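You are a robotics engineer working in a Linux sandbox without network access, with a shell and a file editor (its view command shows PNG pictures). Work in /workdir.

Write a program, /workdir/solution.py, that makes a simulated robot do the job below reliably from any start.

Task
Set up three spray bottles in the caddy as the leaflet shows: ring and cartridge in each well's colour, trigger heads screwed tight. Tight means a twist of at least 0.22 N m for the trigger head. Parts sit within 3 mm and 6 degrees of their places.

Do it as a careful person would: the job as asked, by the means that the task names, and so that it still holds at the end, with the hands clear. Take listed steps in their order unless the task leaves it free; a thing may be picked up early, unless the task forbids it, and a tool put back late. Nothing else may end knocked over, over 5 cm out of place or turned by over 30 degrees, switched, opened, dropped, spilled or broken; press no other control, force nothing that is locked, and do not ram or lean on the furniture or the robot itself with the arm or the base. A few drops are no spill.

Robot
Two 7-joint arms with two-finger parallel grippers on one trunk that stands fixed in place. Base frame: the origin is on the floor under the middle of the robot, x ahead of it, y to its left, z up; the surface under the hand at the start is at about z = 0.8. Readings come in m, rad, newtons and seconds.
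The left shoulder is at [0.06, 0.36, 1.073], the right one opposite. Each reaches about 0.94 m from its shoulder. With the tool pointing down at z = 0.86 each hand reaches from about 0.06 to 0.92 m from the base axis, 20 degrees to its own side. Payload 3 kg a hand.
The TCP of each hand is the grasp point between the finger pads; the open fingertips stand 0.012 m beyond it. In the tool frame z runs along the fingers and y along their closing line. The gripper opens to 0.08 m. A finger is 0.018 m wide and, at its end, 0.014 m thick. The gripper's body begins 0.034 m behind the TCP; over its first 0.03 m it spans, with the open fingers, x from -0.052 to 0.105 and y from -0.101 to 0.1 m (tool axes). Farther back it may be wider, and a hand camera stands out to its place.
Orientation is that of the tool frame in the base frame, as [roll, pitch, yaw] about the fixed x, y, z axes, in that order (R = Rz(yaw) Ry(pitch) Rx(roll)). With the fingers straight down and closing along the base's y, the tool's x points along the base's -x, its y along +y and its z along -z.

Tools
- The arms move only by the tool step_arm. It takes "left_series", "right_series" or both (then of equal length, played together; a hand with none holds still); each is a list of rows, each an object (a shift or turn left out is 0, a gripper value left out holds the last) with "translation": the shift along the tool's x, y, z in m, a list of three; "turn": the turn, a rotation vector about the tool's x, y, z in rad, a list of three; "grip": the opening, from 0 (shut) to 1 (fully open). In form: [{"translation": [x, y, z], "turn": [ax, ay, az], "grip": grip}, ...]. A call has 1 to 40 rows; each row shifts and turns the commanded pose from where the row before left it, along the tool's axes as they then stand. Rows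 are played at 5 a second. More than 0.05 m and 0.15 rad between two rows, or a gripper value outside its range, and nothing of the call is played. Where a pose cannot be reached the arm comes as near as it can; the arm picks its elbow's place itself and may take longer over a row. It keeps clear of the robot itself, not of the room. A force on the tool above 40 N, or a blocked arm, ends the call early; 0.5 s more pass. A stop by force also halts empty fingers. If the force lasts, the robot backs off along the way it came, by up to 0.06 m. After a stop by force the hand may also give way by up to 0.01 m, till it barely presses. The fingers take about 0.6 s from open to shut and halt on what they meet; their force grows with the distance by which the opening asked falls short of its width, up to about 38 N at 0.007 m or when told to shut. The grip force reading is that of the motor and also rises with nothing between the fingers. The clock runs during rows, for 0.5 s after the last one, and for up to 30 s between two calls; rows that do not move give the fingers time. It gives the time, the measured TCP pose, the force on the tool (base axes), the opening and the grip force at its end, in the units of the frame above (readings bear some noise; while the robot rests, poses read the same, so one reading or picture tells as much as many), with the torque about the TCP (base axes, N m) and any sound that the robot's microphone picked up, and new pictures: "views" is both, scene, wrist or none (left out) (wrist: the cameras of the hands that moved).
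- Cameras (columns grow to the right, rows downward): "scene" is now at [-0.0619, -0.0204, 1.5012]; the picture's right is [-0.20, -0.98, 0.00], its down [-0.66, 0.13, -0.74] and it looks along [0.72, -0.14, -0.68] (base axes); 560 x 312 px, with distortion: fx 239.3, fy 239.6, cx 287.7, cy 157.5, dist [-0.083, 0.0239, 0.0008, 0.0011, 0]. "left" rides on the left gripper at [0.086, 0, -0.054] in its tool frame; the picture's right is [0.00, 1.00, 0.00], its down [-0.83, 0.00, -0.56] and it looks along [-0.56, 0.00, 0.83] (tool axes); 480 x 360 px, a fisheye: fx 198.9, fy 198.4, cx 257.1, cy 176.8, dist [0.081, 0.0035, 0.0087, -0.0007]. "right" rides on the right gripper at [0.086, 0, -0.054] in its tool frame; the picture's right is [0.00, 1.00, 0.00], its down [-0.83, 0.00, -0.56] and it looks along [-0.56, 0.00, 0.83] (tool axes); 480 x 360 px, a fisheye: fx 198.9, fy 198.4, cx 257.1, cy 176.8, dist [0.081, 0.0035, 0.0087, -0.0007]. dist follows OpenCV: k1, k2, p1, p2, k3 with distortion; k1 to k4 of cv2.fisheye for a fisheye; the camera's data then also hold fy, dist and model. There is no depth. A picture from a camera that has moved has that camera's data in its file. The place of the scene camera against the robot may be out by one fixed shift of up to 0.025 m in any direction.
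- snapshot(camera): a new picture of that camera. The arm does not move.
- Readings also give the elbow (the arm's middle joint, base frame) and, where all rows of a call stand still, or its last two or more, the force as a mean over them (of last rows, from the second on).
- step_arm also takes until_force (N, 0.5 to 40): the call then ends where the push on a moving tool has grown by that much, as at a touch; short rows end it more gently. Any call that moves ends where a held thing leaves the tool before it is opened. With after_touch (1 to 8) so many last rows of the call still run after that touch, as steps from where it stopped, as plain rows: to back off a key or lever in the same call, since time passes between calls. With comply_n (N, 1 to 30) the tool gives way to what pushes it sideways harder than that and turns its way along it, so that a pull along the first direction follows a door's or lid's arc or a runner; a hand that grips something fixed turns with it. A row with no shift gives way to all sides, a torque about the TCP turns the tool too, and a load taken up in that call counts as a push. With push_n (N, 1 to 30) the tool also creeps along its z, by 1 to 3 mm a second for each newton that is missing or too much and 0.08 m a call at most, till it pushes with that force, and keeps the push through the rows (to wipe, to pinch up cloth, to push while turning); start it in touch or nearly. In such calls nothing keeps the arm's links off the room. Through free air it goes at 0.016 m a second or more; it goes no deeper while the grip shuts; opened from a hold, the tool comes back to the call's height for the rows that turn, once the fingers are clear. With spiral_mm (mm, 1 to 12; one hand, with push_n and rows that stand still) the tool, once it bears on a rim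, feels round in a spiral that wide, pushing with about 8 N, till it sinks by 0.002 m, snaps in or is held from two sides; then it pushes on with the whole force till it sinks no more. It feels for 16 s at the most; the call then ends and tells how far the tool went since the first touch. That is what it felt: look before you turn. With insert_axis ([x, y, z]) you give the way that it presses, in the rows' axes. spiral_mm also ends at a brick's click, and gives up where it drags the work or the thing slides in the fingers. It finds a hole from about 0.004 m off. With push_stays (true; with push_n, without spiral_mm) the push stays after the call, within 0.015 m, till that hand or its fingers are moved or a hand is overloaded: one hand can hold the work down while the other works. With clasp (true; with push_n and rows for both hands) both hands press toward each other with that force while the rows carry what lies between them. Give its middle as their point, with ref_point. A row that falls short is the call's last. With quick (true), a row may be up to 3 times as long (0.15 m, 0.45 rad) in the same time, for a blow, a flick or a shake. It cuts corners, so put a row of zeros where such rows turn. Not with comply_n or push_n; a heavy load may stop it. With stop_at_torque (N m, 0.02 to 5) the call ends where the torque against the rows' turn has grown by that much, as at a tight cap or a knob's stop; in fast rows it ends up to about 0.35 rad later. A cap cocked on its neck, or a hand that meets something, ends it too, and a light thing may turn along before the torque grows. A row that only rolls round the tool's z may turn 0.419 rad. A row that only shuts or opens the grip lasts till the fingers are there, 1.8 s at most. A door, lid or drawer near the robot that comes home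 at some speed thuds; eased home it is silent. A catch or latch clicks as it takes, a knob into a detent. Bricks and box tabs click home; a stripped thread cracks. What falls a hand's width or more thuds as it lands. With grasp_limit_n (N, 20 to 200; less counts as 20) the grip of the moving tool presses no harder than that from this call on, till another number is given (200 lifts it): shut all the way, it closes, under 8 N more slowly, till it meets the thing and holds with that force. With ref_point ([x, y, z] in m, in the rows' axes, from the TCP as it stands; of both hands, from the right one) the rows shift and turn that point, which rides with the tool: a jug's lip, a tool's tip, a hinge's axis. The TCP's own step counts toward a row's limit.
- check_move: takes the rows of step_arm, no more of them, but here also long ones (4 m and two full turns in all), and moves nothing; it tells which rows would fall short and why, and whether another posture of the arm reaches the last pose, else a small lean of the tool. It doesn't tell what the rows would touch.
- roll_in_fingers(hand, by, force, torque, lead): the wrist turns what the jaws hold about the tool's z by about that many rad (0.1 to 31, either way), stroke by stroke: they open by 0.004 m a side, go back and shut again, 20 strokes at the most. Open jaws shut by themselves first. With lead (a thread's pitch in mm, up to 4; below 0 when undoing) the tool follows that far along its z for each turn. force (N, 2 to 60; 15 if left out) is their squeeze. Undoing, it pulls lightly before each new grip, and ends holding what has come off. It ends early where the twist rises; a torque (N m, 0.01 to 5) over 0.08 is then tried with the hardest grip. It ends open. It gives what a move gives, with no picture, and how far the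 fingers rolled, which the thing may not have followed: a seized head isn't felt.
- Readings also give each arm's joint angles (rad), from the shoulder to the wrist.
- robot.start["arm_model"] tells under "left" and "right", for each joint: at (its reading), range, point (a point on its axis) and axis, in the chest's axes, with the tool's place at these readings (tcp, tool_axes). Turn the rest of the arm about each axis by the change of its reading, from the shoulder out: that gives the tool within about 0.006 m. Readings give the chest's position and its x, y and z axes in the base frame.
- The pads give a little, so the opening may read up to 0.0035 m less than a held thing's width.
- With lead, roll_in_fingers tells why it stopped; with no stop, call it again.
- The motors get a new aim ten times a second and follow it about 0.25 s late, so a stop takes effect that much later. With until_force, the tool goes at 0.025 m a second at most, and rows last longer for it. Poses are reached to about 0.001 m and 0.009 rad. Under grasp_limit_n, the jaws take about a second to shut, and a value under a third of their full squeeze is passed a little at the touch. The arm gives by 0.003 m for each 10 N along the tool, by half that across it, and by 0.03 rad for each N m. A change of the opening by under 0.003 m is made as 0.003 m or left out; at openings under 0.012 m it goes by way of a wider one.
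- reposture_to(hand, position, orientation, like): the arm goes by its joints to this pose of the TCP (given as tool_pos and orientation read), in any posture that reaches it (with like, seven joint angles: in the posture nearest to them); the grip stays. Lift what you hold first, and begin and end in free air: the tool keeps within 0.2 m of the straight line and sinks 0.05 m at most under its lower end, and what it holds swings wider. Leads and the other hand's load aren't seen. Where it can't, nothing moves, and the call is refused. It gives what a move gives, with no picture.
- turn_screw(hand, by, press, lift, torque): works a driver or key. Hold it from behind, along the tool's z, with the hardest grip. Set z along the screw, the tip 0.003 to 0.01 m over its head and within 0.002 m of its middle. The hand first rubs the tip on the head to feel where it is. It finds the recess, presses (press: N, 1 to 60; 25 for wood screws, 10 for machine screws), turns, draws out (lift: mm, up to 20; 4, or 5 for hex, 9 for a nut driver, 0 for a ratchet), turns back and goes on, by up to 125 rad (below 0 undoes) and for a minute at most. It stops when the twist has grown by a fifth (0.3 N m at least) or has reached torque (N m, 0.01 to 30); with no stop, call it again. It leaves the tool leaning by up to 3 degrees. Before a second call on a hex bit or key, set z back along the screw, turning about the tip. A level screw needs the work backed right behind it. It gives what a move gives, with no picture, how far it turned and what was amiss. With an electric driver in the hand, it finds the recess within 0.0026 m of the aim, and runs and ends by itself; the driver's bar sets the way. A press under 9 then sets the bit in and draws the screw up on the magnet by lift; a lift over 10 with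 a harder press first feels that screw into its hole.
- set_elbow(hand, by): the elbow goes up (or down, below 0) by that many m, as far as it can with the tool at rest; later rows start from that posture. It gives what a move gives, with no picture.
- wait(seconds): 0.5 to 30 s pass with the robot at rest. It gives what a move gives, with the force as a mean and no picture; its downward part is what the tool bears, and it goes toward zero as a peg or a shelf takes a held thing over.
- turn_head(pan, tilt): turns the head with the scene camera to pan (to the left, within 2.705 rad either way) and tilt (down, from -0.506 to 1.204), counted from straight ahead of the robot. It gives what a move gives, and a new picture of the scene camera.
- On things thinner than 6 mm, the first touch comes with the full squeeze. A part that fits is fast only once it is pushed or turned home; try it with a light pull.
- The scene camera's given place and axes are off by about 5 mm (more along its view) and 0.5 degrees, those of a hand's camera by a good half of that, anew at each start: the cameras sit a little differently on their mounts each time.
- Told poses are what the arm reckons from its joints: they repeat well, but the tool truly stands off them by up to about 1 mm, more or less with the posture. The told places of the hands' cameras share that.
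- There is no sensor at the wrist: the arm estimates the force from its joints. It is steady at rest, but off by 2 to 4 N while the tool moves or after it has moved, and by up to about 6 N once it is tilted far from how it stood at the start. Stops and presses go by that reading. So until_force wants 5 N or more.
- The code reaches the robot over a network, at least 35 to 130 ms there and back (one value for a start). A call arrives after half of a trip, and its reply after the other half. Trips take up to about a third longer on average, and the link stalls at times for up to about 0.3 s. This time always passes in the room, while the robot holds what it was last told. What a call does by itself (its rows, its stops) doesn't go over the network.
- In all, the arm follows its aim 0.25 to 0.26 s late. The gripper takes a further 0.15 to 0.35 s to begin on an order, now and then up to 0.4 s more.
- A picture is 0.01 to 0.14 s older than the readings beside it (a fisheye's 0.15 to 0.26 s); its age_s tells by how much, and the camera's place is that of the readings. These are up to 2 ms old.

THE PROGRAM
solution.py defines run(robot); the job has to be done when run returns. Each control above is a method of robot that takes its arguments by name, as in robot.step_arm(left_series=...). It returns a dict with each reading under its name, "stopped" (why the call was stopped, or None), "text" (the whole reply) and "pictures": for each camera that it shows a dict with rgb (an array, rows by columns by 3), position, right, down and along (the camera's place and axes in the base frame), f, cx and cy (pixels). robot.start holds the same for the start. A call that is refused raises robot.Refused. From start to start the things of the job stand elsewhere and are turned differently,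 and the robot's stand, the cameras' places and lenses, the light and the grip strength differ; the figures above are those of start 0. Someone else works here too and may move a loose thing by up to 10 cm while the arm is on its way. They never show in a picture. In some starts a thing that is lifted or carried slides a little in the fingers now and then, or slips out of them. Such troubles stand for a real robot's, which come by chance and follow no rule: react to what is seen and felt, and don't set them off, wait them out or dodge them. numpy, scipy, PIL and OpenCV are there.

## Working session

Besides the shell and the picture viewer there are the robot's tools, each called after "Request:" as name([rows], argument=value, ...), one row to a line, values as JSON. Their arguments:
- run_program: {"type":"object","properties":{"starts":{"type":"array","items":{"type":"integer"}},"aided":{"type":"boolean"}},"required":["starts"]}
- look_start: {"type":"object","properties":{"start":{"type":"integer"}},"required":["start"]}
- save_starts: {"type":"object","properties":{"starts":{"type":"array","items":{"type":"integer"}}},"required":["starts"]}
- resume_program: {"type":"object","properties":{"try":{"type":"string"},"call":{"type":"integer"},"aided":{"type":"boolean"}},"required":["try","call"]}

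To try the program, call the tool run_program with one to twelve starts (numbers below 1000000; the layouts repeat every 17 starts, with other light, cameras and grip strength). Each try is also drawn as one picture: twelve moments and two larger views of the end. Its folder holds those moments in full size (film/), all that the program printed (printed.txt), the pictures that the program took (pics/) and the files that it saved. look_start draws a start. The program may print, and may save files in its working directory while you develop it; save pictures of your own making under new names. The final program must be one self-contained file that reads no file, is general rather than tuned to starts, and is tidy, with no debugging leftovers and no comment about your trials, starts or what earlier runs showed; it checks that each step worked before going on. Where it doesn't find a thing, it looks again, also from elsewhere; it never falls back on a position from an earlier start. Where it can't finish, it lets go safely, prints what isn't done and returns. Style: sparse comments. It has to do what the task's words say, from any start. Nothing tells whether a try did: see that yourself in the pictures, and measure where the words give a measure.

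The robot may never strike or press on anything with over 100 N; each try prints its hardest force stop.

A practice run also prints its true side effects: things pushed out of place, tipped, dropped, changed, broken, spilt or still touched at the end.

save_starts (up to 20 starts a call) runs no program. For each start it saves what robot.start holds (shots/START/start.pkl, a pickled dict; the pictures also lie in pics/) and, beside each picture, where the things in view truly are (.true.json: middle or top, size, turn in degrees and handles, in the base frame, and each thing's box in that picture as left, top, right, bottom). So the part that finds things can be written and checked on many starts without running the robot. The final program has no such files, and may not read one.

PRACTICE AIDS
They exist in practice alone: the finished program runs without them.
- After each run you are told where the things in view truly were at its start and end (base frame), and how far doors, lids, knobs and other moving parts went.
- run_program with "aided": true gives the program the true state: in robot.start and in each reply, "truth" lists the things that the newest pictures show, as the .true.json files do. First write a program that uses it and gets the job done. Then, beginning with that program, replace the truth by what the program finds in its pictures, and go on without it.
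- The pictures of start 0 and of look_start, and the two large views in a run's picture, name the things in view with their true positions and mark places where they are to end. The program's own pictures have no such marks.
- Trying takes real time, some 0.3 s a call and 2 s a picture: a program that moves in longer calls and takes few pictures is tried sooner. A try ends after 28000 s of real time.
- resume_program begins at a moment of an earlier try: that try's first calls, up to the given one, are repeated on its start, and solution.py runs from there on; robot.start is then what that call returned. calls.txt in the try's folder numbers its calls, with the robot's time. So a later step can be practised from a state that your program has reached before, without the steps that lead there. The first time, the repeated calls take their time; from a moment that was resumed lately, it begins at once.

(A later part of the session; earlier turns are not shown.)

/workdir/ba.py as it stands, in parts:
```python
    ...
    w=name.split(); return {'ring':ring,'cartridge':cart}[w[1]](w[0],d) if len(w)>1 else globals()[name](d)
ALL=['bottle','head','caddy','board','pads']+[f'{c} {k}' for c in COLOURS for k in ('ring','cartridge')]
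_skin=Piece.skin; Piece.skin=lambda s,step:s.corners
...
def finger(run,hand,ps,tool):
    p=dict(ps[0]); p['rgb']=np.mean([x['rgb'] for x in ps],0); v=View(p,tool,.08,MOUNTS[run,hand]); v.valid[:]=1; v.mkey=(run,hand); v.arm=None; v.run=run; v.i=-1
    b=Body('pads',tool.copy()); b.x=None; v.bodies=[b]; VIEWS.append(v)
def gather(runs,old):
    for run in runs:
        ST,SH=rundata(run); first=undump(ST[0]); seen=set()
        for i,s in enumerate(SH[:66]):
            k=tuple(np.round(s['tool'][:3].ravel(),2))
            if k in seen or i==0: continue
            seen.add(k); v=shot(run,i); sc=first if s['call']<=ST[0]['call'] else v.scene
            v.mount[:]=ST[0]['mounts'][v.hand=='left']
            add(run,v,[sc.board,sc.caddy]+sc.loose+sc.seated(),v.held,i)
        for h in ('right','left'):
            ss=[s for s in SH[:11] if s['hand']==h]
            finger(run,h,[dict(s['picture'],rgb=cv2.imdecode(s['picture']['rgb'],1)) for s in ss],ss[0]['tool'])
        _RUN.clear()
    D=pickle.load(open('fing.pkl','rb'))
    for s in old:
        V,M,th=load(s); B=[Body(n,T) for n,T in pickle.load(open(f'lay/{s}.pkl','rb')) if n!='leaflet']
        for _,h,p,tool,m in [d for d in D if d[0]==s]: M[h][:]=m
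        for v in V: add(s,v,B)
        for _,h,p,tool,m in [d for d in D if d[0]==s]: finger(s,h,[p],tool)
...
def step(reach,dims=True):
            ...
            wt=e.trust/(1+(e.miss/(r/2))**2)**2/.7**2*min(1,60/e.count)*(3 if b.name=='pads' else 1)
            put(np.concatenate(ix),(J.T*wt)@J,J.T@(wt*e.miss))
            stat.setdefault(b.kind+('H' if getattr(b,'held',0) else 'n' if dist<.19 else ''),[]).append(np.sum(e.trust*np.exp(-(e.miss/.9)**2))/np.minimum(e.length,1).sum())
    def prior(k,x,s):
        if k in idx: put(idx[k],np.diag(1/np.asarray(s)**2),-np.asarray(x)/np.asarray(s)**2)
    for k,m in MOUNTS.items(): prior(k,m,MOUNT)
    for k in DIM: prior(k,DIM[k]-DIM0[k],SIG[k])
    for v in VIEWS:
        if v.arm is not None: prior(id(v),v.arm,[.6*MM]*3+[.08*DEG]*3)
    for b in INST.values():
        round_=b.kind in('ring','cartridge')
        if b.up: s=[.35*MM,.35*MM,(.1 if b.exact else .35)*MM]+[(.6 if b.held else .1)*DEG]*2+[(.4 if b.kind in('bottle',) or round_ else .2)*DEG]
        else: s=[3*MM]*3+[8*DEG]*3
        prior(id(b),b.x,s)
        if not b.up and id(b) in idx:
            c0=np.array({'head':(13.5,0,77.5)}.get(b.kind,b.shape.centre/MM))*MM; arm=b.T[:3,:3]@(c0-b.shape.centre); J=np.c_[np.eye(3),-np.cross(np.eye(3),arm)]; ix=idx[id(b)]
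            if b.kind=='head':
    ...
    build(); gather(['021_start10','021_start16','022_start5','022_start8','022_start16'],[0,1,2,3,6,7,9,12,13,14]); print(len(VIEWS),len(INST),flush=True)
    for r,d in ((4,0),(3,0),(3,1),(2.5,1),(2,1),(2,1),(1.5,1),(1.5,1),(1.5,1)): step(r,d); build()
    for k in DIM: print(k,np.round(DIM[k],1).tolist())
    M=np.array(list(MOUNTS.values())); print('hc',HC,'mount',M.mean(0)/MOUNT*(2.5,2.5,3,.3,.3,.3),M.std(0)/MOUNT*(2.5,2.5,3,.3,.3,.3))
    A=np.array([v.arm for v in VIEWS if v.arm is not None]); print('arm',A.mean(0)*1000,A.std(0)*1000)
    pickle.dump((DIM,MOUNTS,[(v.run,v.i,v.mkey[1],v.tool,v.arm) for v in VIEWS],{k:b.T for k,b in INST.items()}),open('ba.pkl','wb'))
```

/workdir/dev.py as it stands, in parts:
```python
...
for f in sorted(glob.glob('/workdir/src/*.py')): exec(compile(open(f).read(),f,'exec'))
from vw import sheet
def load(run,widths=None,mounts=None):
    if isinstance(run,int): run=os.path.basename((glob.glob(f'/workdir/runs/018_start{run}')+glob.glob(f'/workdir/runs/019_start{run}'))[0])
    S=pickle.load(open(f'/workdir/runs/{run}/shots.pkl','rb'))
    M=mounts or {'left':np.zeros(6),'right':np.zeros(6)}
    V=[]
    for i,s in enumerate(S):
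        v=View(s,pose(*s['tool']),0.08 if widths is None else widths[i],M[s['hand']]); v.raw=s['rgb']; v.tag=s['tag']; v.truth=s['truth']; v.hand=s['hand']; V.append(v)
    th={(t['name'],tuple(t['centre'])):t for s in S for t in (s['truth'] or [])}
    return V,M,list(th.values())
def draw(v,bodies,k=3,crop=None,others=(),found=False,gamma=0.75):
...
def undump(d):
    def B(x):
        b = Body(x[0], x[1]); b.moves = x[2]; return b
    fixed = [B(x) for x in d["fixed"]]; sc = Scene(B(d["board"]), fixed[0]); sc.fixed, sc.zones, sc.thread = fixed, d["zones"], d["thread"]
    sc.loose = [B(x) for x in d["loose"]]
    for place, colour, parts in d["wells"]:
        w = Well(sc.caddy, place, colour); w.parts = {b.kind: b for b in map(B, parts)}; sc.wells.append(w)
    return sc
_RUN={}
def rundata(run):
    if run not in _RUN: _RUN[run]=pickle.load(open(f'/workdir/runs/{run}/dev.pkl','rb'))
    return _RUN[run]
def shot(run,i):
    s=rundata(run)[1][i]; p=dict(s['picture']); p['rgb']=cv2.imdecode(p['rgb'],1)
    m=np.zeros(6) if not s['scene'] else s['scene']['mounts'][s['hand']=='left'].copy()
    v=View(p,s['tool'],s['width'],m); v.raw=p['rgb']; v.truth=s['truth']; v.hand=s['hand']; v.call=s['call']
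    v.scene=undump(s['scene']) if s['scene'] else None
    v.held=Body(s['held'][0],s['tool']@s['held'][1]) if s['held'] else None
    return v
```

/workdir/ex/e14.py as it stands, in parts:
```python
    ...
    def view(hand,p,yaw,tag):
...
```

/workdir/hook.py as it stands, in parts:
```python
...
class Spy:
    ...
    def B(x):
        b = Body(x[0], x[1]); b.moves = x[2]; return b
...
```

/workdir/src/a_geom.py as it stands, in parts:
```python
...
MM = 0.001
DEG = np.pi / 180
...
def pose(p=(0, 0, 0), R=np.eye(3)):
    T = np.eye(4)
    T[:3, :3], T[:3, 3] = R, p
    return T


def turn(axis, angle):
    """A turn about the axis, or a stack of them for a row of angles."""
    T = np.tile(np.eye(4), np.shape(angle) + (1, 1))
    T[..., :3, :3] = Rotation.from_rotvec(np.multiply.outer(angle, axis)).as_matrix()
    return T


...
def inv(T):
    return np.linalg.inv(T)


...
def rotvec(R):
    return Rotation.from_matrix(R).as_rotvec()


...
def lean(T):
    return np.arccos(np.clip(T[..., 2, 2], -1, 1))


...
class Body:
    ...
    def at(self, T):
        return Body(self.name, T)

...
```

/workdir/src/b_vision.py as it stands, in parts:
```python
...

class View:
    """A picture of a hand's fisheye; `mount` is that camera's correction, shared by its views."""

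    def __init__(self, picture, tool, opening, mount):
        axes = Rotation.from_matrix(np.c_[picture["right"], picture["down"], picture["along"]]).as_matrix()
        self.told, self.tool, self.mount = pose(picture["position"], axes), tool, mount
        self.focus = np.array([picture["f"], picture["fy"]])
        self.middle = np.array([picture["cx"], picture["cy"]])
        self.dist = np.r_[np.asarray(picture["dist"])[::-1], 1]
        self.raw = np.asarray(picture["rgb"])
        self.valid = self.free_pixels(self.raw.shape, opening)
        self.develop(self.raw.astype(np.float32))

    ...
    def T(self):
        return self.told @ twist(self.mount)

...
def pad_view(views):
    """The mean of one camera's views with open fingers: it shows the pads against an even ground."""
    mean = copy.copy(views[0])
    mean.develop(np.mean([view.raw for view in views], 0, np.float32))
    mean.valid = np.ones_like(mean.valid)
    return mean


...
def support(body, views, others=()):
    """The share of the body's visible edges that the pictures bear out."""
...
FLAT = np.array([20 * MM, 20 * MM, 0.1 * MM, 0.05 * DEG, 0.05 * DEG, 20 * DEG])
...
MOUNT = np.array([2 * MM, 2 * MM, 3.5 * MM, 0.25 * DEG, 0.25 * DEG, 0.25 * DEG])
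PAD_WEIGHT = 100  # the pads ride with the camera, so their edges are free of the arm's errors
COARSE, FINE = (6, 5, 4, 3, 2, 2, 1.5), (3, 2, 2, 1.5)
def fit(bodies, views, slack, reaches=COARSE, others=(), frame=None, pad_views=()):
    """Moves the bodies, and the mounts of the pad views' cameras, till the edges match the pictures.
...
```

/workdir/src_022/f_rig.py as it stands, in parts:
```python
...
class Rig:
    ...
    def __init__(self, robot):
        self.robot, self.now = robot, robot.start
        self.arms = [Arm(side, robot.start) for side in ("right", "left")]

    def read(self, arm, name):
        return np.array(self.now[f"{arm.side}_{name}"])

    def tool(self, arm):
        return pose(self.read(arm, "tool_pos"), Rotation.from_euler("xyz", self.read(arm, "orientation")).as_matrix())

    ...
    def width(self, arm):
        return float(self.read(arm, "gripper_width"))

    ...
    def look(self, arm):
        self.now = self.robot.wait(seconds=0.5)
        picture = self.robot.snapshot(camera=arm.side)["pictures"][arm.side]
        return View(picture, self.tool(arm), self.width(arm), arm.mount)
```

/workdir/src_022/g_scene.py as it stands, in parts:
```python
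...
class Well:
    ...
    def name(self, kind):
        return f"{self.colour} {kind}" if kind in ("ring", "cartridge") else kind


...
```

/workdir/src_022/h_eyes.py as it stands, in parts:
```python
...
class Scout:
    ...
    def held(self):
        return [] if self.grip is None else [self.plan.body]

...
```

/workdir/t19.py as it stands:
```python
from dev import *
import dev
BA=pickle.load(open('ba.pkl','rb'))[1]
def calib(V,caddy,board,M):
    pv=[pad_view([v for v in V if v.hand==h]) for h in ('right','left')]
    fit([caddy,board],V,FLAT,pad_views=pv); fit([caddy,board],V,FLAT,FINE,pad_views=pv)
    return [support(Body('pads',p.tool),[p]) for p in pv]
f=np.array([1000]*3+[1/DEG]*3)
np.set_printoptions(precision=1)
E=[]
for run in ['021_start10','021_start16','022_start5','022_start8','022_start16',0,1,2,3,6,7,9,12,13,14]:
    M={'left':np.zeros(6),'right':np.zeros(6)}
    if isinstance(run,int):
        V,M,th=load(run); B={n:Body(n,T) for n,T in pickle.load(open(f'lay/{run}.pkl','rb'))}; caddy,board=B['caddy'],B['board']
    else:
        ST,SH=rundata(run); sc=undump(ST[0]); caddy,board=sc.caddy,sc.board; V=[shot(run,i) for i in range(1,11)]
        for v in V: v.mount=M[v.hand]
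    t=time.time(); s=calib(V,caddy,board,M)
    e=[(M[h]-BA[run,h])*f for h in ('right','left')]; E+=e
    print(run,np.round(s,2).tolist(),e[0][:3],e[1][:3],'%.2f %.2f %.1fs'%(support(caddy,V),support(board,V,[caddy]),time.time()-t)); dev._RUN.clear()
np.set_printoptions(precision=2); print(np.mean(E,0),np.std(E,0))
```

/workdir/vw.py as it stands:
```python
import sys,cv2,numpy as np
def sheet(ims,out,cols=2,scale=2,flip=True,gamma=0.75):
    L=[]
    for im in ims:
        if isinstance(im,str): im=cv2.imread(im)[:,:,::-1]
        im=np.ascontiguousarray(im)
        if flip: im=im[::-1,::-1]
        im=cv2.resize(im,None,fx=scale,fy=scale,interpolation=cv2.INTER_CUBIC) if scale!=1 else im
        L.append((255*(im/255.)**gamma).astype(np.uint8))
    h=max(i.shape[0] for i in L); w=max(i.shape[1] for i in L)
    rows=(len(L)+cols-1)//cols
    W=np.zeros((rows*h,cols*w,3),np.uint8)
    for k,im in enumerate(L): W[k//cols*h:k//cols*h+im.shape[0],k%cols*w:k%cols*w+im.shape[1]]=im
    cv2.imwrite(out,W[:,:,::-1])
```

```bash
cd /workdir; cat >> dev.py <<'E'
_CAL={}
def recal(run):
    if run not in _CAL:
        M={'left':np.zeros(6),'right':np.zeros(6)}; sc=undump(rundata(run)[0][0]); V=[shot(run,i) for i in range(1,11)]
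        for v in V: v.mount=M[v.hand]
        pv=[pad_view([v for v in V if v.hand==h]) for h in M]
        for r in (COARSE,FINE): fit([sc.caddy,sc.board],V,FLAT,r,pad_views=pv)
        _CAL[run]=M
    return _CAL[run]
def cshot(run,i):
    v=shot(run,i); v.mount=recal(run)[v.hand]; return v
KEY={"caddy": "bottle caddy", "board": "bottle caddy board", "bottle": "square bottle", "head": "trigger head"}
def true_of(b,truth):
    key=KEY.get(b.name); L=[t for t in truth or [] if (t["name"] == key if key else t["name"].startswith(b.name.split()[0]) and t["name"].endswith(b.kind))]
    return min(L,key=lambda t:np.linalg.norm(b.centre-t['centre'])) if L else None
E
cat > t20.py <<'E'
from dev import *
np.set_printoptions(precision=1)
IN_HAND = np.array([2.5 * MM, 0.6 * MM, 2.5 * MM, 0.4 * DEG, 3 * DEG, 0.5 * DEG])
def in_hand(body,view,downs):
    g0=inv(view.tool)@body.T; out=[]
    slides=[np.zeros(3)]+[d*s*MM for d in downs for s in (5,10,15)]
    for s,a in itertools.product(slides,np.arange(-28,29,7) if body.kind=='head' else [0]):
        b=body.at(view.tool@turn(Y,a*DEG)@pose(s)@g0); fit([b],[view],IN_HAND,(6,4,2.5),frame=view.tool); b.score=support(b,[view]); b.s=(np.linalg.norm(s)*1000,a); out.append(b)
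    out.sort(key=lambda b:-b.score); b=out[0]; fit([b],[view],IN_HAND,FINE,frame=view.tool); b.score=support(b,[view]); return b,out
if __name__=='__main__':
  for run in sys.argv[1:]:
    SH=rundata(run)[1]; last=None; n=0
    for i,s in enumerate(SH):
        if not s['held']: last=None; continue
        k=np.round(s['tool'][:3].ravel(),2)
        if s['held'][0]!='head' and last is not None: continue
        if last is not None and np.allclose(k,last,atol=.02): continue
        last=k; v=cshot(run,i); t=true_of(v.held,v.truth)
        if t is None or np.linalg.norm(t['centre']-v.held.centre)>.04: continue
        downs=[Z]+([-v.tool[2,:3]*(1,0,1)] if v.tool[2,2]>-.95 else [])
        t0=time.time(); b,out=in_hand(v.held,v,downs); R=v.tool[:3,:3]
        print(run[4:],i,b.name,'prior',(v.held.centre-t['centre'])@R*1000,'%.2f'%support(v.held,[v]),'fit',(b.centre-t['centre'])@R*1000,'%.2f'%b.score,b.s,'tilt %.1f/%d'%(lean(b.T)/DEG,t['tilt']),'tool %.0f'%(180-lean(v.tool)/DEG),'%.1fs'%(time.time()-t0))
E
python t20.py 022_start8 022_start16 022_start5 022_start10
```

```text
start8 12 bottle prior [ 0.4 -0.5  0.2] 0.20 fit [ 1.2 -0.  -0.6] 0.50 (np.float64(0.0), 0) tilt 1.7/0 tool 0 0.1s
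start8 15 bottle prior [  0.2  -0.5 -11.1] 0.17 fit [-0.5  0.6 -0.3] 0.54 (np.float64(10.0), 0) tilt 0.4/0 tool 0 0.1s
start8 36 bottle prior [-0.3  0.4 -9.6] 0.25 fit [-1.4  1.3  2.8] 0.47 (np.float64(10.0), 0) tilt 1.6/0 tool 0 0.1s
start16 12 bottle prior [-0.7  0.4  1. ] 0.23 fit [-0.1  1.8  1.4] 0.42 (np.float64(0.0), 0) tilt 0.2/1 tool 0 0.1s
start16 15 bottle prior [ 1.   0.2 -0. ] 0.21 fit [ 2.9  1.2 -1.1] 0.47 (np.float64(0.0), 0) tilt 2.5/0 tool 0 0.1s
start16 18 bottle prior [ 0.5 -0.1 -3.5] 0.30 fit [ 1.6  0.5 -4.8] 0.43 (np.float64(0.0), 0) tilt 0.2/0 tool 0 0.1s
start16 21 green ring prior [ 1.6 -0.  -2. ] 0.21 fit [ 1.3  1.9 -0.3] 0.73 (np.float64(5.0), 0) tilt 1.0/1 tool 0 0.1s
start16 25 blue ring prior [1.4 0.3 0.7] 0.33 fit [1.8 1.8 0.4] 0.67 (np.float64(0.0), 0) tilt 1.1/0 tool 0 0.1s
start16 29 red ring prior [ 1.7 -0.2 -1.3] 0.09 fit [ 3.8  0.1 -0.2] 0.73 (np.float64(0.0), 0) tilt 0.6/2 tool 15 0.2s
start16 32 green cartridge prior [1.5 0.9 0.2] 0.22 fit [2.8 0.6 1.5] 0.52 (np.float64(0.0), 0) tilt 1.9/2 tool 0 0.1s
start16 35 blue cartridge prior [0.5 0.7 0.7] 0.30 fit [2.1 0.7 2.2] 0.65 (np.float64(5.0), 0) tilt 2.6/1 tool 0 0.1s
start16 38 red cartridge prior [-1.1 -0.5  0.4] 0.06 fit [ 1.   1.3 -0.1] 0.59 (np.float64(0.0), 0) tilt 3.5/0 tool 15 0.1s
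start16 41 head prior [-1.7  0.2 -1.7] 0.18 fit [ 1.  -0.9 -2.6] 0.58 (np.float64(0.0), np.int64(-7)) tilt 2.1/1 tool 95 1.5s
start16 42 head prior [-3.1 -0.5 -4.2] 0.19 fit [ 1.5 -0.8 -3.2] 0.61 (np.float64(5.0), np.int64(-7)) tilt 3.8/2 tool 97 1.5s
start16 43 head prior [-2.2 -0.1  0.8] 0.23 fit [-2.4 -0.  10.1] 0.45 (np.float64(15.0), np.int64(-7)) tilt 4.8/12 tool 93 1.7s
start16 44 head prior [-0.9 -0.3  2.2] 0.10 fit [ 1.7 -2.  -6.6] 0.48 (np.float64(0.0), np.int64(-28)) tilt 115.0/107 tool 0 0.9s
start16 45 head prior [-0.5 -0.4  2.7] 0.20 fit [ 3.5  0.1 -5.7] 0.49 (np.float64(0.0), np.int64(-28)) tilt 114.8/107 tool 0 1.0s
start16 46 head prior [-0.7 -0.7  2.6] 0.20 fit [-1.3  0.2  9.6] 0.40 (np.float64(10.0), np.int64(-7)) tilt 98.4/107 tool 0 0.9s
start16 47 head prior [-0.4 -0.4  2.7] 0.21 fit [0.9 0.2 0.5] 0.44 (np.float64(5.0), np.int64(-21)) tilt 107.3/107 tool 0 0.9s
start16 48 head prior [ 0.  -0.2  3.2] 0.27 fit [ 2.8 -0.7 -3.7] 0.50 (np.float64(0.0), np.int64(-21)) tilt 18.5/17 tool 90 1.4s
start16 51 head prior [-0.7 -0.5  2.4] 0.10 fit [ 0.7 -1.7 -2.7] 0.46 (np.float64(5.0), np.int64(-21)) tilt 113.1/107 tool 0 0.9s
start16 52 head prior [-0.9 -1.2  2.9] 0.14 fit [ 1.3 -0.6  4.3] 0.49 (np.float64(10.0), np.int64(-14)) tilt 105.3/108 tool 0 1.1s
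start16 53 head prior [-1.2 -1.5  2.3] 0.19 fit [ 2.5 -0.3 -7.7] 0.40 (np.float64(0.0), np.int64(-28)) tilt 116.4/108 tool 0 0.8s
start16 54 head prior [-1.  -1.   3.2] 0.22 fit [-2.3 -0.3 13.1] 0.43 (np.float64(10.0), np.int64(0)) tilt 92.0/108 tool 0 1.1s
start16 55 head prior [-0.4 -0.5  3. ] 0.23 fit [ 2.8 -0.5 -4. ] 0.49 (np.float64(0.0), np.int64(-21)) tilt 19.4/18 tool 90 2.3s
start16 58 head prior [ 0.4 -0.9  3.3] 0.16 fit [ 1.8 -2.  -3.6] 0.47 (np.float64(0.0), np.int64(-28)) tilt 114.1/108 tool 0 1.4s
start16 59 head prior [-0.1 -1.2  3.6] 0.12 fit [ 1.2 -0.6 -0.7] 0.47 (np.float64(5.0), np.int64(-21)) tilt 112.4/108 tool 0 1.1s
start16 60 head prior [-0.3 -1.1  3.3] 0.17 fit [-0.9 -0.2  6.5] 0.42 (np.float64(10.0), np.int64(-21)) tilt 105.1/108 tool 0 1.1s
start16 61 head prior [ 0.  -0.6  3.8] 0.20 fit [-3.2 -1.   9.9] 0.48 (np.float64(15.0), np.int64(-14)) tilt 104.2/108 tool 0 0.9s
start16 62 head prior [ 0.2 -0.9  3.1] 0.21 fit [ 0.  -1.3  0.8] 0.53 (np.float64(5.0), np.int64(-14)) tilt 17.5/20 tool 88 1.7s
start16 65 head prior [-3.8 -0.1 -2.7] 0.10 fit [-2.8 -0.3  6.2] 0.29 (np.float64(0.0), np.int64(28)) tilt 59.5/87 tool 0 1.2s
start16 66 head prior [-3.3 -0.6 -2.7] 0.22 fit [-3.8 -0.2 -1.5] 0.36 (np.float64(0.0), np.int64(0)) tilt 85.4/87 tool 0 1.0s
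start16 67 head prior [-3.  -0.1 -2. ] 0.12 fit [-3.4  1.2 -0.4] 0.30 (np.float64(0.0), np.int64(0)) tilt 86.2/87 tool 0 1.2s
start16 68 head prior [-3.5 -0.8 -2.7] 0.17 fit [-3.5 -0.1 -1.8] 0.34 (np.float64(0.0), np.int64(0)) tilt 86.2/87 tool 0 1.2s
start16 69 head prior [-3.3 -0.7 -2.5] 0.14 fit [-1.8  1.   0.2] 0.38 (np.float64(5.0), np.int64(0)) tilt 101.1/101 tool 14 0.9s
start16 72 head prior [-0.6 -0.3 -0.3] 0.16 fit [-1.1 -0.7 -0.5] 0.39 (np.float64(5.0), np.int64(-7)) tilt 6.2/2 tool 85 1.4s
start16 73 head prior [-9.2 -0.5  0. ] 0.16 fit [-18.   -1.   20.9] 0.34 (np.float64(14.9993418684691), np.int64(21)) tilt 23.9/6 tool 84 1.5s
start16 74 head prior [-11.9  -0.9  -2. ] 0.15 fit [-14.4   0.5  11.8] 0.35 (np.float64(15.0), np.int64(-7)) tilt 107.1/103 tool 14 1.2s
start5 12 bottle prior [ 0.4  0.2 -0. ] 0.37 fit [-1.5  1.1  1.9] 0.57 (np.float64(0.0), 0) tilt 2.0/1 tool 0 0.1s
start5 15 bottle prior [-1.3  0.   0.4] 0.34 fit [-0.1  0.8  1.9] 0.54 (np.float64(0.0), 0) tilt 1.6/1 tool 0 0.1s
start5 18 bottle prior [0.9 0.1 0.2] 0.30 fit [-2.1  1.6  1.8] 0.56 (np.float64(0.0), 0) tilt 1.5/1 tool 0 0.1s
start5 21 green ring prior [-0.8  0.2 -2.8] 0.10 fit [ 2.3  1.4 -0.4] 0.68 (np.float64(5.0), 0) tilt 0.8/2 tool 0 0.1s
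start5 25 blue ring prior [ 1.  -0.7 -2.3] 0.07 fit [ 2.7 -0.6 -0.7] 0.66 (np.float64(5.0), 0) tilt 0.1/1 tool 15 0.1s
start5 29 red ring prior [ 0.1 -0.5 -2.4] 0.09 fit [1.9 0.3 0.1] 0.81 (np.float64(0.0), 0) tilt 0.6/1 tool 1 0.1s
start5 32 red ring prior [ 1.  -0.5  0.8] 0.36 fit [ 2.1  0.5 -0.5] 0.74 (np.float64(0.0), 0) tilt 0.8/0 tool 0 0.1s
start5 35 blue cartridge prior [-0.3  0.1  0.1] 0.28 fit [1.1 0.1 1.9] 0.58 (np.float64(5.0), 0) tilt 2.6/1 tool 0 0.1s
start5 38 red cartridge prior [ 0.4 -1.2  0.7] 0.25 fit [ 4.1 -0.6 -0.4] 0.63 (np.float64(0.0), 0) tilt 4.4/1 tool 0 0.1s
start5 41 green cartridge prior [ 1.2 -0.5  0.5] 0.26 fit [ 3.4 -0.7  0.3] 0.60 (np.float64(0.0), 0) tilt 3.2/1 tool 0 0.1s
start5 44 head prior [ 2.2  0.3 -1.5] 0.28 fit [ 1.2 -0.7 -5.6] 0.56 (np.float64(0.0), np.int64(-7)) tilt 6.9/4 tool 85 1.7s
start5 45 head prior [-12.3  -0.4  -0.3] 0.15 fit [-15.1  -1.1   1.2] 0.32 (np.float64(15.0), np.int64(-21)) tilt 18.7/8 tool 87 1.8s
start5 47 head prior [-11.9  -0.1   4.9] 0.18 fit [-14.3  -0.5   4.2] 0.24 (np.float64(5.0), np.int64(-14)) tilt 99.1/107 tool 0 1.0s
start5 48 head prior [-11.9  -1.3   5.2] 0.28 fit [-14.3  -1.3  16.6] 0.33 (np.float64(15.0), np.int64(-7)) tilt 92.5/107 tool 0 1.1s
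start5 49 head prior [-11.2   0.3   4.8] 0.16 fit [-10.9  -0.1  11.5] 0.26 (np.float64(0.0), np.int64(14)) tilt 73.6/107 tool 0 1.0s
start5 50 head prior [-11.9   1.    5.1] 0.15 fit [-13.2   1.3  -2.3] 0.24 (np.float64(5.0), np.int64(-21)) tilt 95.2/95 tool 12 0.9s
start5 51 head prior [-11.8  -0.6   5.8] 0.19 fit [-20.2  -1.1  27.1] 0.31 (np.float64(14.99932658839817), np.int64(28)) tilt 28.0/25 tool 87 1.4s
start5 53 head prior [-15.7  -0.4   7. ] 0.20 fit [-18.8  -0.3  25.3] 0.32 (np.float64(9.999754160965589), np.int64(28)) tilt 26.6/25 tool 88 1.4s
start5 54 head prior [-17.   -0.1   7.7] 0.17 fit [-13.9   0.2  22.6] 0.23 (np.float64(10.0), np.int64(7)) tilt 79.1/114 tool 0 0.9s
start5 55 head prior [-16.1  -0.8   7.9] 0.20 fit [-15.   -0.8  12. ] 0.33 (np.float64(5.0), np.int64(0)) tilt 88.5/114 tool 0 0.9s
start5 56 head prior [-15.7  -0.    8.3] 0.15 fit [-7.3 -0.  25.7] 0.30 (np.float64(5.0), np.int64(28)) tilt 61.5/114 tool 0 0.9s
start5 57 head prior [-15.7   0.8   8.2] 0.12 fit [-8.9  0.9 29.4] 0.27 (np.float64(15.0), np.int64(14)) tilt 63.5/102 tool 12 1.0s
start5 58 head prior [-15.9   0.6   7.8] 0.15 fit [-7.1  0.6 25.3] 0.30 (np.float64(5.0), np.int64(21)) tilt 22.4/28 tool 88 1.5s
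start5 61 head prior [-16.3  -0.1   8. ] 0.13 fit [-17.7   0.4  17. ] 0.22 (np.float64(5.0), np.int64(0)) tilt 85.1/121 tool 0 0.9s
start5 62 head prior [-15.8  -1.1   8.5] 0.16 fit [-17.6  -0.7   2.8] 0.30 (np.float64(0.0), np.int64(-7)) tilt 96.4/123 tool 0 0.8s
start5 63 head prior [-15.1   0.3   8.2] 0.10 fit [-8.9  0.7 30.3] 0.25 (np.float64(15.0), np.int64(14)) tilt 71.9/123 tool 0 0.8s
start5 64 head prior [-16.8   0.1   9.3] 0.17 fit [-11.4   0.2  24.8] 0.26 (np.float64(0.0), np.int64(28)) tilt 46.9/115 tool 12 0.8s
start5 65 head prior [-17.5  -0.5   9.2] 0.17 fit [-24.9  -1.1  -7.8] 0.29 (np.float64(9.999720232529945), np.int64(-28)) tilt 25.0/40 tool 87 1.3s
start5 67 head prior [-19.6   0.2  12.4] 0.21 fit [-15.3   0.2  23.4] 0.26 (np.float64(0.0), np.int64(21)) tilt 20.9/44 tool 84 1.3s
start5 68 head prior [-21.7   0.4  13.9] 0.13 fit [-23.   -0.   16.3] 0.28 (np.float64(5.0), np.int64(-7)) tilt 88.1/131 tool 0 0.8s
start5 69 head prior [-21.5  -0.7  14.1] 0.19 fit [-15.1  -0.4  29.1] 0.32 (np.float64(10.0), np.int64(14)) tilt 71.1/131 tool 0 0.9s
start5 70 head prior [-24.9  -0.1   9.9] 0.14 fit [-30.7   0.9  22.7] 0.32 (np.float64(15.0), np.int64(-7)) tilt 89.2/131 tool 0 0.8s
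start5 71 head prior [-25.5   0.    9.7] 0.15 fit [-21.    0.4  22.2] 0.24 (np.float64(5.0), np.int64(21)) tilt 54.6/119 tool 12 0.8s
start5 72 head prior [-25.1  -0.8  10.4] 0.15 fit [-10.2  -0.5  32.9] 0.31 (np.float64(9.635766092007104), np.int64(28)) tilt 75.3/146 tool 25 1.5s
start10 12 bottle prior [-1.5  0.4  0.1] 0.17 fit [-0.4  1.9  2. ] 0.42 (np.float64(0.0), 0) tilt 0.5/1 tool 0 0.1s
start10 15 bottle prior [-0.1 -0.4 -1.7] 0.30 fit [ 1.7 -0.3 -1.8] 0.47 (np.float64(0.0), 0) tilt 2.1/0 tool 0 0.1s
start10 19 bottle prior [ 1.4 -0.5  0.1] 0.21 fit [-4.8 -0.2  2.1] 0.54 (np.float64(0.0), 0) tilt 1.6/0 tool 0 0.1s
start10 22 green ring prior [-1.2  0.1 -0.2] 0.25 fit [-0.7  1.9  0.7] 0.61 (np.float64(0.0), 0) tilt 1.2/0 tool 0 0.1s
start10 25 red ring prior [-0.1 -0.1 -1.9] 0.14 fit [-1.   1.7  0.6] 0.66 (np.float64(5.0), 0) tilt 2.8/2 tool 0 0.1s
start10 28 blue ring prior [-2.2  0.1  1.9] 0.27 fit [-0.1  1.7  0.1] 0.61 (np.float64(0.0), 0) tilt 0.4/0 tool 0 0.1s
start10 31 red cartridge prior [ 1.4  0.7 -2.8] 0.10 fit [0.4 2.5 1.9] 0.53 (np.float64(5.0), 0) tilt 3.4/2 tool 0 0.1s
start10 54 blue cartridge prior [-2.1  0.3  0. ] 0.12 fit [0.5 2.9 2.3] 0.61 (np.float64(5.0), 0) tilt 1.7/0 tool 15 0.1s
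start10 57 green cartridge prior [-1.9  0.1 -1.3] 0.13 fit [-0.8  0.9  1.2] 0.50 (np.float64(5.0), 0) tilt 3.0/2 tool 75 0.1s
start10 60 head prior [-0.4 -0.1 -2.6] 0.15 fit [ 4.   0.1 -5.5] 0.24 (np.float64(10.0), np.int64(21)) tilt 24.5/1 tool 75 1.4s
```

```bash
cd /workdir; cat > t21.py <<'E'
from dev import *
np.set_printoptions(precision=2)
BA=pickle.load(open('ba.pkl','rb'))[1]; f=np.array([1000]*3+[1/DEG]*3)
run='022_start16'; M=recal(run); print(M['right']*f, BA[run,'right']*f)
for i in (0,1,2,3,21,25):
    v=shot(run,i); d=inv(v.tool)@v.told; print(i,v.hand,d[:3,3]*1000,rotvec(d[:3,:3])/DEG,rundata(run)[1][i]['width'])
V=[cshot(run,i) for i in range(1,11)]; pv=pad_view([v for v in V if v.hand=='right'])
a=draw(pv,[Body('pads',pv.tool)],2)[100:460,200:860]
v=cshot(run,25); b=draw(v,[v.held],2)[100:460,200:860]
cv2.imwrite('v/a.png',np.vstack([a,b])[...,::-1])
E
python t21.py
```

```text
[ 0.25  0.97 -6.53 -0.11 -0.02  0.18] [-0.66  3.86 -5.53  0.26  0.12  0.08]
0 right [ 87.7    0.02 -52.6 ] [-26.87 -26.79  87.1 ] 0.08
1 right [ 84.89  -0.33 -53.04] [-26.73 -26.79  87.13] 0.08
2 right [ 86.09   1.39 -52.88] [-26.84 -26.79  87.03] 0.08
3 right [ 87.59  -0.15 -53.18] [-26.78 -26.78  87.04] 0.08
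21 right [ 86.46   1.29 -52.79] [-26.82 -26.78  87.06] 0.043
25 right [ 86.12   1.12 -52.83] [-26.77 -26.8   87.04] 0.043
```

View /workdir/v/a.png

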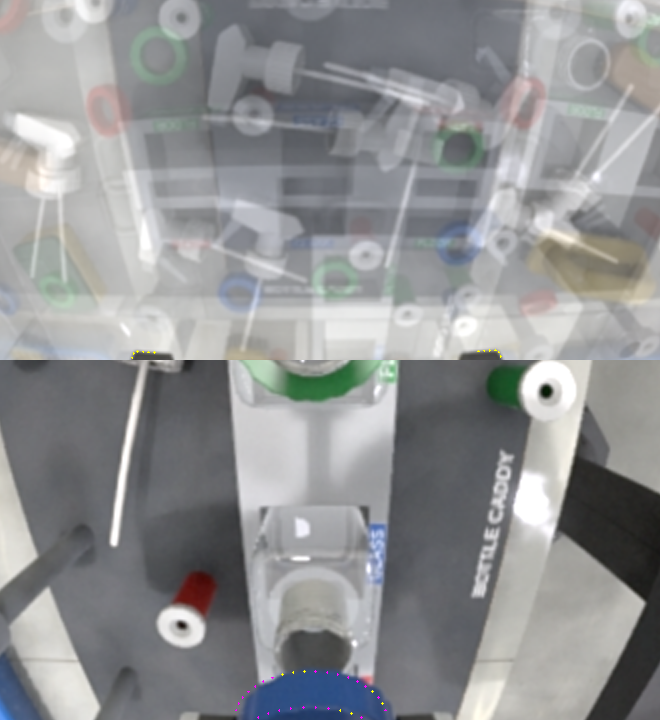

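```bash
cd /workdir; cat > t21.py <<'E'
from dev import *
import dev
np.set_printoptions(precision=2)
for run in ['022_start16','022_start5','022_start8','022_start10']:
  for h in ('right','left'):
    S=[s for s in rundata(run)[1] if s['hand']==h]
    D=np.array([inv(s['tool'])@pose(s['picture']['position'],Rotation.from_matrix(np.c_[s['picture']['right'],s['picture']['down'],s['picture']['along']]).as_matrix()) for s in S])
    A=np.vstack([np.c_[np.eye(3),s['tool'][:3,:3].T] for s in S]); b=D[:,:3,3].ravel()*1000
    x=np.linalg.lstsq(A,b,rcond=1e-2)[0]; r=rotvec(D[0,:3,:3].T@D[:,:3,:3])/DEG
    N=np.c_[[0,1,0],[-.829,0,-.559],[-.559,0,.829]]
    print(run,h,len(S),x,'res',(A@x-b).std().round(2),'rot',r.std(0),rotvec(Rotation.from_matrix(N).as_matrix().T@D[0,:3,:3])/DEG)
  dev._RUN.clear()
E
python t21.py
```

```text
022_start16 right 65 [ 86.22  -0.06 -54.18  -1.43   0.04  -1.27] res 0.17 rot [0.04 0.06 0.07] [-0.26  0.04  0.04]
022_start16 left 11 [ 86.19  -0.05 -54.62   1.48  -0.27   0.91] res 0.14 rot [0.03 0.03 0.04] [-0.21 -0.   -0.04]
022_start5 right 70 [ 86.2    0.01 -54.14  -1.04   0.04  -0.9 ] res 0.16 rot [0.05 0.04 0.04] [-0.21 -0.06 -0.05]
022_start5 left 8 [ 85.87  -0.07 -53.21   0.99  -0.22   1.45] res 0.1 rot [0.04 0.03 0.03] [-0.17  0.03 -0.02]
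022_start8 right 36 [ 86.23   0.01 -53.89  -0.99  -0.03  -0.57] res 0.14 rot [0.06 0.05 0.05] [-0.21  0.06 -0.2 ]
022_start8 left 20 [ 86.25  -0.02 -54.21   0.98  -0.16   0.87] res 0.15 rot [0.06 0.05 0.03] [-0.18  0.06 -0.12]
022_start10 right 55 [ 86.2   -0.03 -54.16  -0.37   1.14  -1.07] res 0.17 rot [0.08 0.07 0.05] [-0.2  -0.12 -0.09]
022_start10 left 9 [ 86.2    0.07 -54.28   0.17  -1.14   1.05] res 0.09 rot [0.09 0.07 0.03] [-0.13  0.02 -0.03]
```

```bash
cd /workdir; python - <<'E'
p='src/b_vision.py'; s=open(p).read()
a=s.index('class View:'); b=s.index('        self.focus =')
s=s[:a]+'''def camera_pose(picture):
    axes = np.c_[picture["right"], picture["down"], picture["along"]]
    return pose(picture["position"], Rotation.from_matrix(axes).as_matrix())


class View:
    """A picture of a hand's fisheye, which sits at `seat` on the tool; its views share the correction `mount`."""

    def __init__(self, picture, tool, opening, seat, mount):
        self.told, self.tool, self.mount = tool @ seat, tool, mount
'''+s[b:]
open(p,'w').write(s)
p='src/f_rig.py'; s=open(p).read()
s=s.replace('''for side in ("right", "left")]
''','''for side in ("right", "left")]
        self.seats = {arm: inv(self.tool(arm)) @ camera_pose(robot.start["pictures"][arm.side]) for arm in self.arms}
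''').replace("self.width(arm), arm.mount)","self.width(arm), self.seats[arm], arm.mount)")
open(p,'w').write(s)
p='dev.py'; s=open(p).read()
s=s.replace("widths[i],M[s['hand']])","widths[i],SEAT0,M[s['hand']])").replace("s['width'],m)","s['width'],SEAT0,m)")
s=s.replace("from vw import sheet","from vw import sheet\nSEAT0=pose((.0862,0,-.0542),Rotation.from_matrix(np.c_[[0,1,0],[-.829,0,-.559],[-.559,0,.829]]).as_matrix())@turn(X,-.2*DEG)")
open(p,'w').write(s)
E
sed -i 's/^PAD_WEIGHT = 100/PAD_WEIGHT = 30/' src/b_vision.py; sed -i 's/e=\[(M\[h\]-BA\[run,h\])\*f/e=[(M[h])*f/; s/np.round(s,2).tolist(),e\[0\]\[:3\],e\[1\]\[:3\],/np.round(s,2).tolist(),/' t19.py; python t19.py | cut -c1-100; python -c "
import pickle; s=pickle.load(open('/workdir/shots/3/start.pkl','rb')); print(s['pictures'].keys(), s['pictures']['left'].keys())"
```

```text
021_start10 [0.95, 0.95] 0.82 0.72 1.7s
021_start16 [0.97, 0.96] 0.84 0.80 1.6s
022_start5 [0.97, 0.95] 0.84 0.74 1.7s
022_start8 [0.94, 0.95] 0.83 0.76 1.6s
022_start16 [0.96, 0.96] 0.83 0.80 1.6s
0 [0.96, 0.95] 0.80 0.70 1.9s
1 [0.97, 0.94] 0.89 0.79 1.7s
2 [0.96, 0.96] 0.81 0.68 1.8s
3 [0.95, 0.96] 0.89 0.74 2.0s
6 [0.95, 0.96] 0.87 0.75 1.8s
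7 [0.96, 0.94] 0.83 0.71 1.8s
9 [0.95, 0.94] 0.83 0.71 1.9s
12 [0.95, 0.95] 0.79 0.72 2.2s
13 [0.95, 0.95] 0.80 0.70 1.9s
14 [0.95, 0.92] 0.83 0.74 2.3s
[-0.08 -0.6  -0.86 -0.22  0.15 -0.07] [1.55 1.98 3.23 0.2  0.16 0.17]
dict_keys(['scene', 'right', 'left']) dict_keys(['position', 'right', 'down', 'along', 'f', 'cx', 'cy', 'fy', 'dist', 'model', 'age_s', 'rgb'])
```

```bash
cd /workdir; python - <<'E'
s=open('ba.py').read()
s=s.replace("View(p,tool,.08,MOUNTS[run,hand])","View(p,tool,.08,SEAT0,MOUNTS[run,hand])")
s=s.replace("v.mount[:]=ST[0]['mounts'][v.hand=='left']","v.mount[:]=CAL[run][v.hand]")
s=s.replace("M[h][:]=m\n","M[h][:]=CAL[s][h]\n")
s=s.replace("ALL=['bottle'","""DIM={k:np.array(v) for k,v in pickle.load(open('ba.pkl','rb'))[0].items()}
CAL={}
for run in ['021_start10','021_start16','022_start5','022_start8','022_start16']:
    CAL[run]=recal(run); __import__('dev')._RUN.clear()
for run in [0,1,2,3,6,7,9,12,13,14]:
    V,M,th=load(run); B={n:Body(n,T) for n,T in pickle.load(open(f'lay/{run}.pkl','rb'))}; pv=[pad_view([v for v in V if v.hand==h]) for h in M]
    for r in (COARSE,FINE): fit([B['caddy'],B['board']],V,FLAT,r,pad_views=pv)
    CAL[run]=M
ALL=['bottle'""")
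s=s.replace("[.6*MM]*3+[.08*DEG]*3","[.35*MM]*3+[.06*DEG]*3").replace("open('ba.pkl','wb')","open('ba2.pkl','wb')").replace("(2.5,2.5,3,.3,.3,.3)","(2,2,3.5,.25,.25,.25)")
s=s.replace("((4,0),(3,0),(3,1),(2.5,1),(2,1),(2,1),(1.5,1),(1.5,1),(1.5,1))","((4,0),(3,0),(2.5,1),(2,1),(2,1),(1.5,1),(1.5,1))")
open('ba.py','w').write(s)
E
(OMP_NUM_THREADS=1 python ba.py > ba.log 2>&1 &) ; sed -i "s/if t is None or np.linalg.norm(t\['centre'\]-v.held.centre)>.04: continue/if t is None or np.linalg.norm(t['centre']-v.held.centre)>.04 or (v.held.kind=='head' and lean(v.held.T)>.2): continue/; s/,b.s,'tilt/,'tilt/" t20.py; OMP_NUM_THREADS=1 python t20.py 022_start8 022_start16 022_start10 | cut -c6-
```

```text
8 12 bottle prior [ 0.4 -0.5  0.2] 0.24 fit [-2.3 -0.8  2.8] 0.61 tilt 1.7/0 tool 0 0.2s
8 15 bottle prior [  0.2  -0.5 -11.1] 0.16 fit [-2.5 -0.8  2.1] 0.53 tilt 1.5/0 tool 0 0.2s
8 36 bottle prior [-0.3  0.4 -9.6] 0.18 fit [-2.2  0.5  2.6] 0.46 tilt 1.6/0 tool 0 0.2s
16 12 bottle prior [-0.7  0.4  1. ] 0.38 fit [-3.4  0.2  3.3] 0.58 tilt 2.2/1 tool 0 0.2s
16 15 bottle prior [ 1.   0.2 -0. ] 0.25 fit [-1.9  0.2  2.4] 0.59 tilt 1.9/0 tool 0 0.2s
16 18 bottle prior [ 0.5 -0.1 -3.5] 0.18 fit [-2.7  0.   3.3] 0.58 tilt 1.3/0 tool 0 0.2s
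16 21 green ring prior [ 1.6 -0.  -2. ] 0.59 fit [ 0.1  0.1 -0.7] 0.74 tilt 0.5/1 tool 0 0.2s
16 25 blue ring prior [1.4 0.3 0.7] 0.15 fit [0.7 0.2 0.2] 0.68 tilt 0.8/0 tool 0 0.2s
16 29 red ring prior [ 1.7 -0.2 -1.3] 0.61 fit [ 1.4 -0.3 -0.5] 0.74 tilt 0.8/2 tool 15 0.2s
16 32 green cartridge prior [1.5 0.9 0.2] 0.24 fit [0.6 0.1 0.9] 0.55 tilt 2.2/2 tool 0 0.2s
16 35 blue cartridge prior [0.5 0.7 0.7] 0.28 fit [0.1 0.3 1.4] 0.68 tilt 2.9/1 tool 0 0.2s
16 38 red cartridge prior [-1.1 -0.5  0.4] 0.43 fit [ 1.  -0.5 -0.1] 0.71 tilt 4.7/0 tool 15 0.2s
16 41 head prior [-1.7  0.2 -1.7] 0.21 fit [ 1.  -0.1 -1. ] 0.59 tilt 1.8/1 tool 95 2.2s
16 42 head prior [-3.1 -0.5 -4.2] 0.21 fit [ 1.5  0.1 -2. ] 0.56 tilt 3.5/2 tool 97 2.2s
16 43 head prior [-2.2 -0.1  0.8] 0.17 fit [ 2.2  0.1 -2.2] 0.50 tilt 13.7/12 tool 93 2.2s
16 48 head prior [ 0.  -0.2  3.2] 0.28 fit [ 2.7 -0.  -2.1] 0.50 tilt 18.2/17 tool 90 2.1s
16 55 head prior [-0.4 -0.5  3. ] 0.16 fit [ 2.3  0.3 -2.5] 0.50 tilt 19.1/18 tool 90 1.8s
16 62 head prior [ 0.2 -0.9  3.1] 0.19 fit [ 2.1 -1.3 -2.7] 0.51 tilt 21.3/20 tool 88 2.1s
16 72 head prior [-0.6 -0.3 -0.3] 0.18 fit [0.8 0.1 2.2] 0.39 tilt 0.7/2 tool 85 1.7s
16 73 head prior [-9.2 -0.5  0. ] 0.19 fit [-13.4  -0.6  -4.7] 0.34 tilt 22.1/6 tool 84 1.9s
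10 12 bottle prior [-1.5  0.4  0.1] 0.29 fit [-2.1  0.7  2.2] 0.59 tilt 2.5/1 tool 0 0.1s
10 15 bottle prior [-0.1 -0.4 -1.7] 0.25 fit [-2.6 -0.4  1.5] 0.55 tilt 1.8/0 tool 0 0.1s
10 19 bottle prior [ 1.4 -0.5  0.1] 0.17 fit [-2.5 -0.4  2.8] 0.58 tilt 1.4/0 tool 0 0.1s
10 22 green ring prior [-1.2  0.1 -0.2] 0.34 fit [-0.3  0.1  0.2] 0.63 tilt 1.2/0 tool 0 0.1s
10 25 red ring prior [-0.1 -0.1 -1.9] 0.08 fit [-0.6 -0.1  0.5] 0.65 tilt 2.8/2 tool 0 0.1s
10 28 blue ring prior [-2.2  0.1  1.9] 0.34 fit [ 0.8  0.1 -0.1] 0.63 tilt 0.1/0 tool 0 0.2s
10 31 red cartridge prior [ 1.4  0.7 -2.8] 0.23 fit [0.7 0.1 0.8] 0.61 tilt 3.6/2 tool 0 0.1s
10 54 blue cartridge prior [-2.1  0.3  0. ] 0.14 fit [0.5 0.4 1.4] 0.67 tilt 1.9/0 tool 15 0.1s
10 57 green cartridge prior [-1.9  0.1 -1.3] 0.22 fit [-0.7 -0.3  0.7] 0.53 tilt 2.9/2 tool 75 0.2s
10 60 head prior [-0.4 -0.1 -2.6] 0.14 fit [-0.4  0.8 -1.7] 0.31 tilt 1.5/1 tool 75 1.4s
```

```bash
cd /workdir; grep -h -A1 "stop:" runs/022_start16/log.txt runs/022_start5/log.txt runs/022_start10/log.txt | grep -v "^--" | cut -c1-150 | head -24; grep -h "PLAN head" runs/022_start*/log.txt | cut -c1-150; head -c 600 runs/022_start16/calls.txt | tail -c 300
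```

```text
[110 230s c63]   stop: step_arm stopped in row 8 (right hand): the force on the tool changed by as much as was asked; the 
[110 232s c63]   slide off [ 0.3 -0.4 28.3] [ 0.2 -0.5  0. ] [-2.4 -0.3  1.7]
[134 272s c66]   stop: step_arm stopped in row 7 (right hand): the force on the tool changed by as much as was asked; the 
[134 274s c66]   slide off [-0.2  0.5 28.8] [-0.2 -0.3  0.1] [-3.   0.7  1.8]
[232 462s c92]   stop: step_arm stopped in row 28 (right hand): the force on the tool changed by as much as was asked; the
[232 468s c92]   slide off [ 0.6 -1.5 12.9] [0.3 0.  0.3] [-2.7 -4.4 -3.9]
[237 474s c93]   stop: step_arm stopped in row 19 (right hand): the force on the tool changed by as much as was asked; the
[237 478s c93]   slide off [ 0.7 -3.3 55.5] [-0.5  0.2 -0.6] [-4.8 -4.1  0.4]
[242 483s c94]   stop: step_arm stopped in row 17 (right hand): the force on the tool changed by as much as was asked; the
[242 487s c94]   slide off [ 0.9 -1.2 64.5] [-0.5 -0.3 -0.1] [-3.8 -3.3 -1.5]
[264 530s c103]   stop: step_arm stopped in row 19 (right hand): the force on the tool changed by as much as was asked; the
[264 534s c103]   slide off [ 0.5 -2.4 54.1] [-0.5 -0.  -0.3] [-5.9 -2.9 -1.5]
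[269 539s c103]   stop: step_arm stopped in row 18 (right hand): the force on the tool changed by as much as was asked; the
[269 543s c103]   slide off [ 0.9 -0.8 56.8] [-0.1 -0.4 -0.1] [-2.9 -2.7 -1. ]
[274 548s c104]   stop: step_arm stopped in row 18 (right hand): the force on the tool changed by as much as was asked; the
[274 552s c104]   slide off [ 0.6 -0.7 57. ] [ 0.1  0.3 -0. ] [-4.2 -1.  -1.5]
[296 596s c114]   stop: step_arm stopped in row 20 (right hand): the force on the tool changed by as much as was asked; the
[296 600s c114]   slide off [ 0.1 -2.2 52.4] [-0.6  0.1 -0.3] [-3.6 -4.   0.2]
[301 605s c115]   stop: step_arm stopped in row 20 (right hand): the force on the tool changed by as much as was asked; the
[301 610s c115]   slide off [ 0.7 -2.6 48.9] [-0.2 -0.2  0.1] [-5.2 -4.4 -2.3]
[306 615s c115]   stop: step_arm stopped in row 22 (right hand): the force on the tool changed by as much as was asked; the
[306 620s c115]   slide off [ 0.3 -3.  40.3] [-0.5 -0.1  0.1] [-4.9 -3.2 -3. ]
[328 661s c123]   stop: step_arm stopped in row 23 (right hand): the force on the tool changed by as much as was asked; the
[328 666s c123]   slide off [ 0.  -2.4 36.9] [-0.4 -0.3 -0.1] [-6.  -3.5 -0.1]
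[286 547s c107] PLAN head [ 101 -217   26] -> post [ 115 -120    4] right cost 6 rough False w36 o45 z105 tilt 27/75
[214 431s c91] PLAN head [-27 256  25] -> post [ 114 -121    4] right cost 9 rough False w36 o45 z104 tilt 6/95
[362 736s c135] PLAN head [-53 314  25] -> post [ 115 -120    4] right cost 4 rough False w36 o45 z104 tilt 16/85
[228 446s c94] PLAN head [-108  106   26] -> post [ 115 -120    4] right cost 6 rough False w36 o45 z104 tilt 23/85

17 29.1 s snapshot
18 30.8 s reposture_to
19 32.0 s wait
20 32.1 s snapshot
21 35.4 s reposture_to
22 36.6 s wait
23 36.7 s snapshot
24 40.1 s reposture_to
25 42.4 s reposture_to
26 44.7 s reposture_to
27 45.8 s wait
28 45.9 s snapshot
29 48.6 s reposture_to
30 51.0 s reposture_to
31 53.4 s repostu
```

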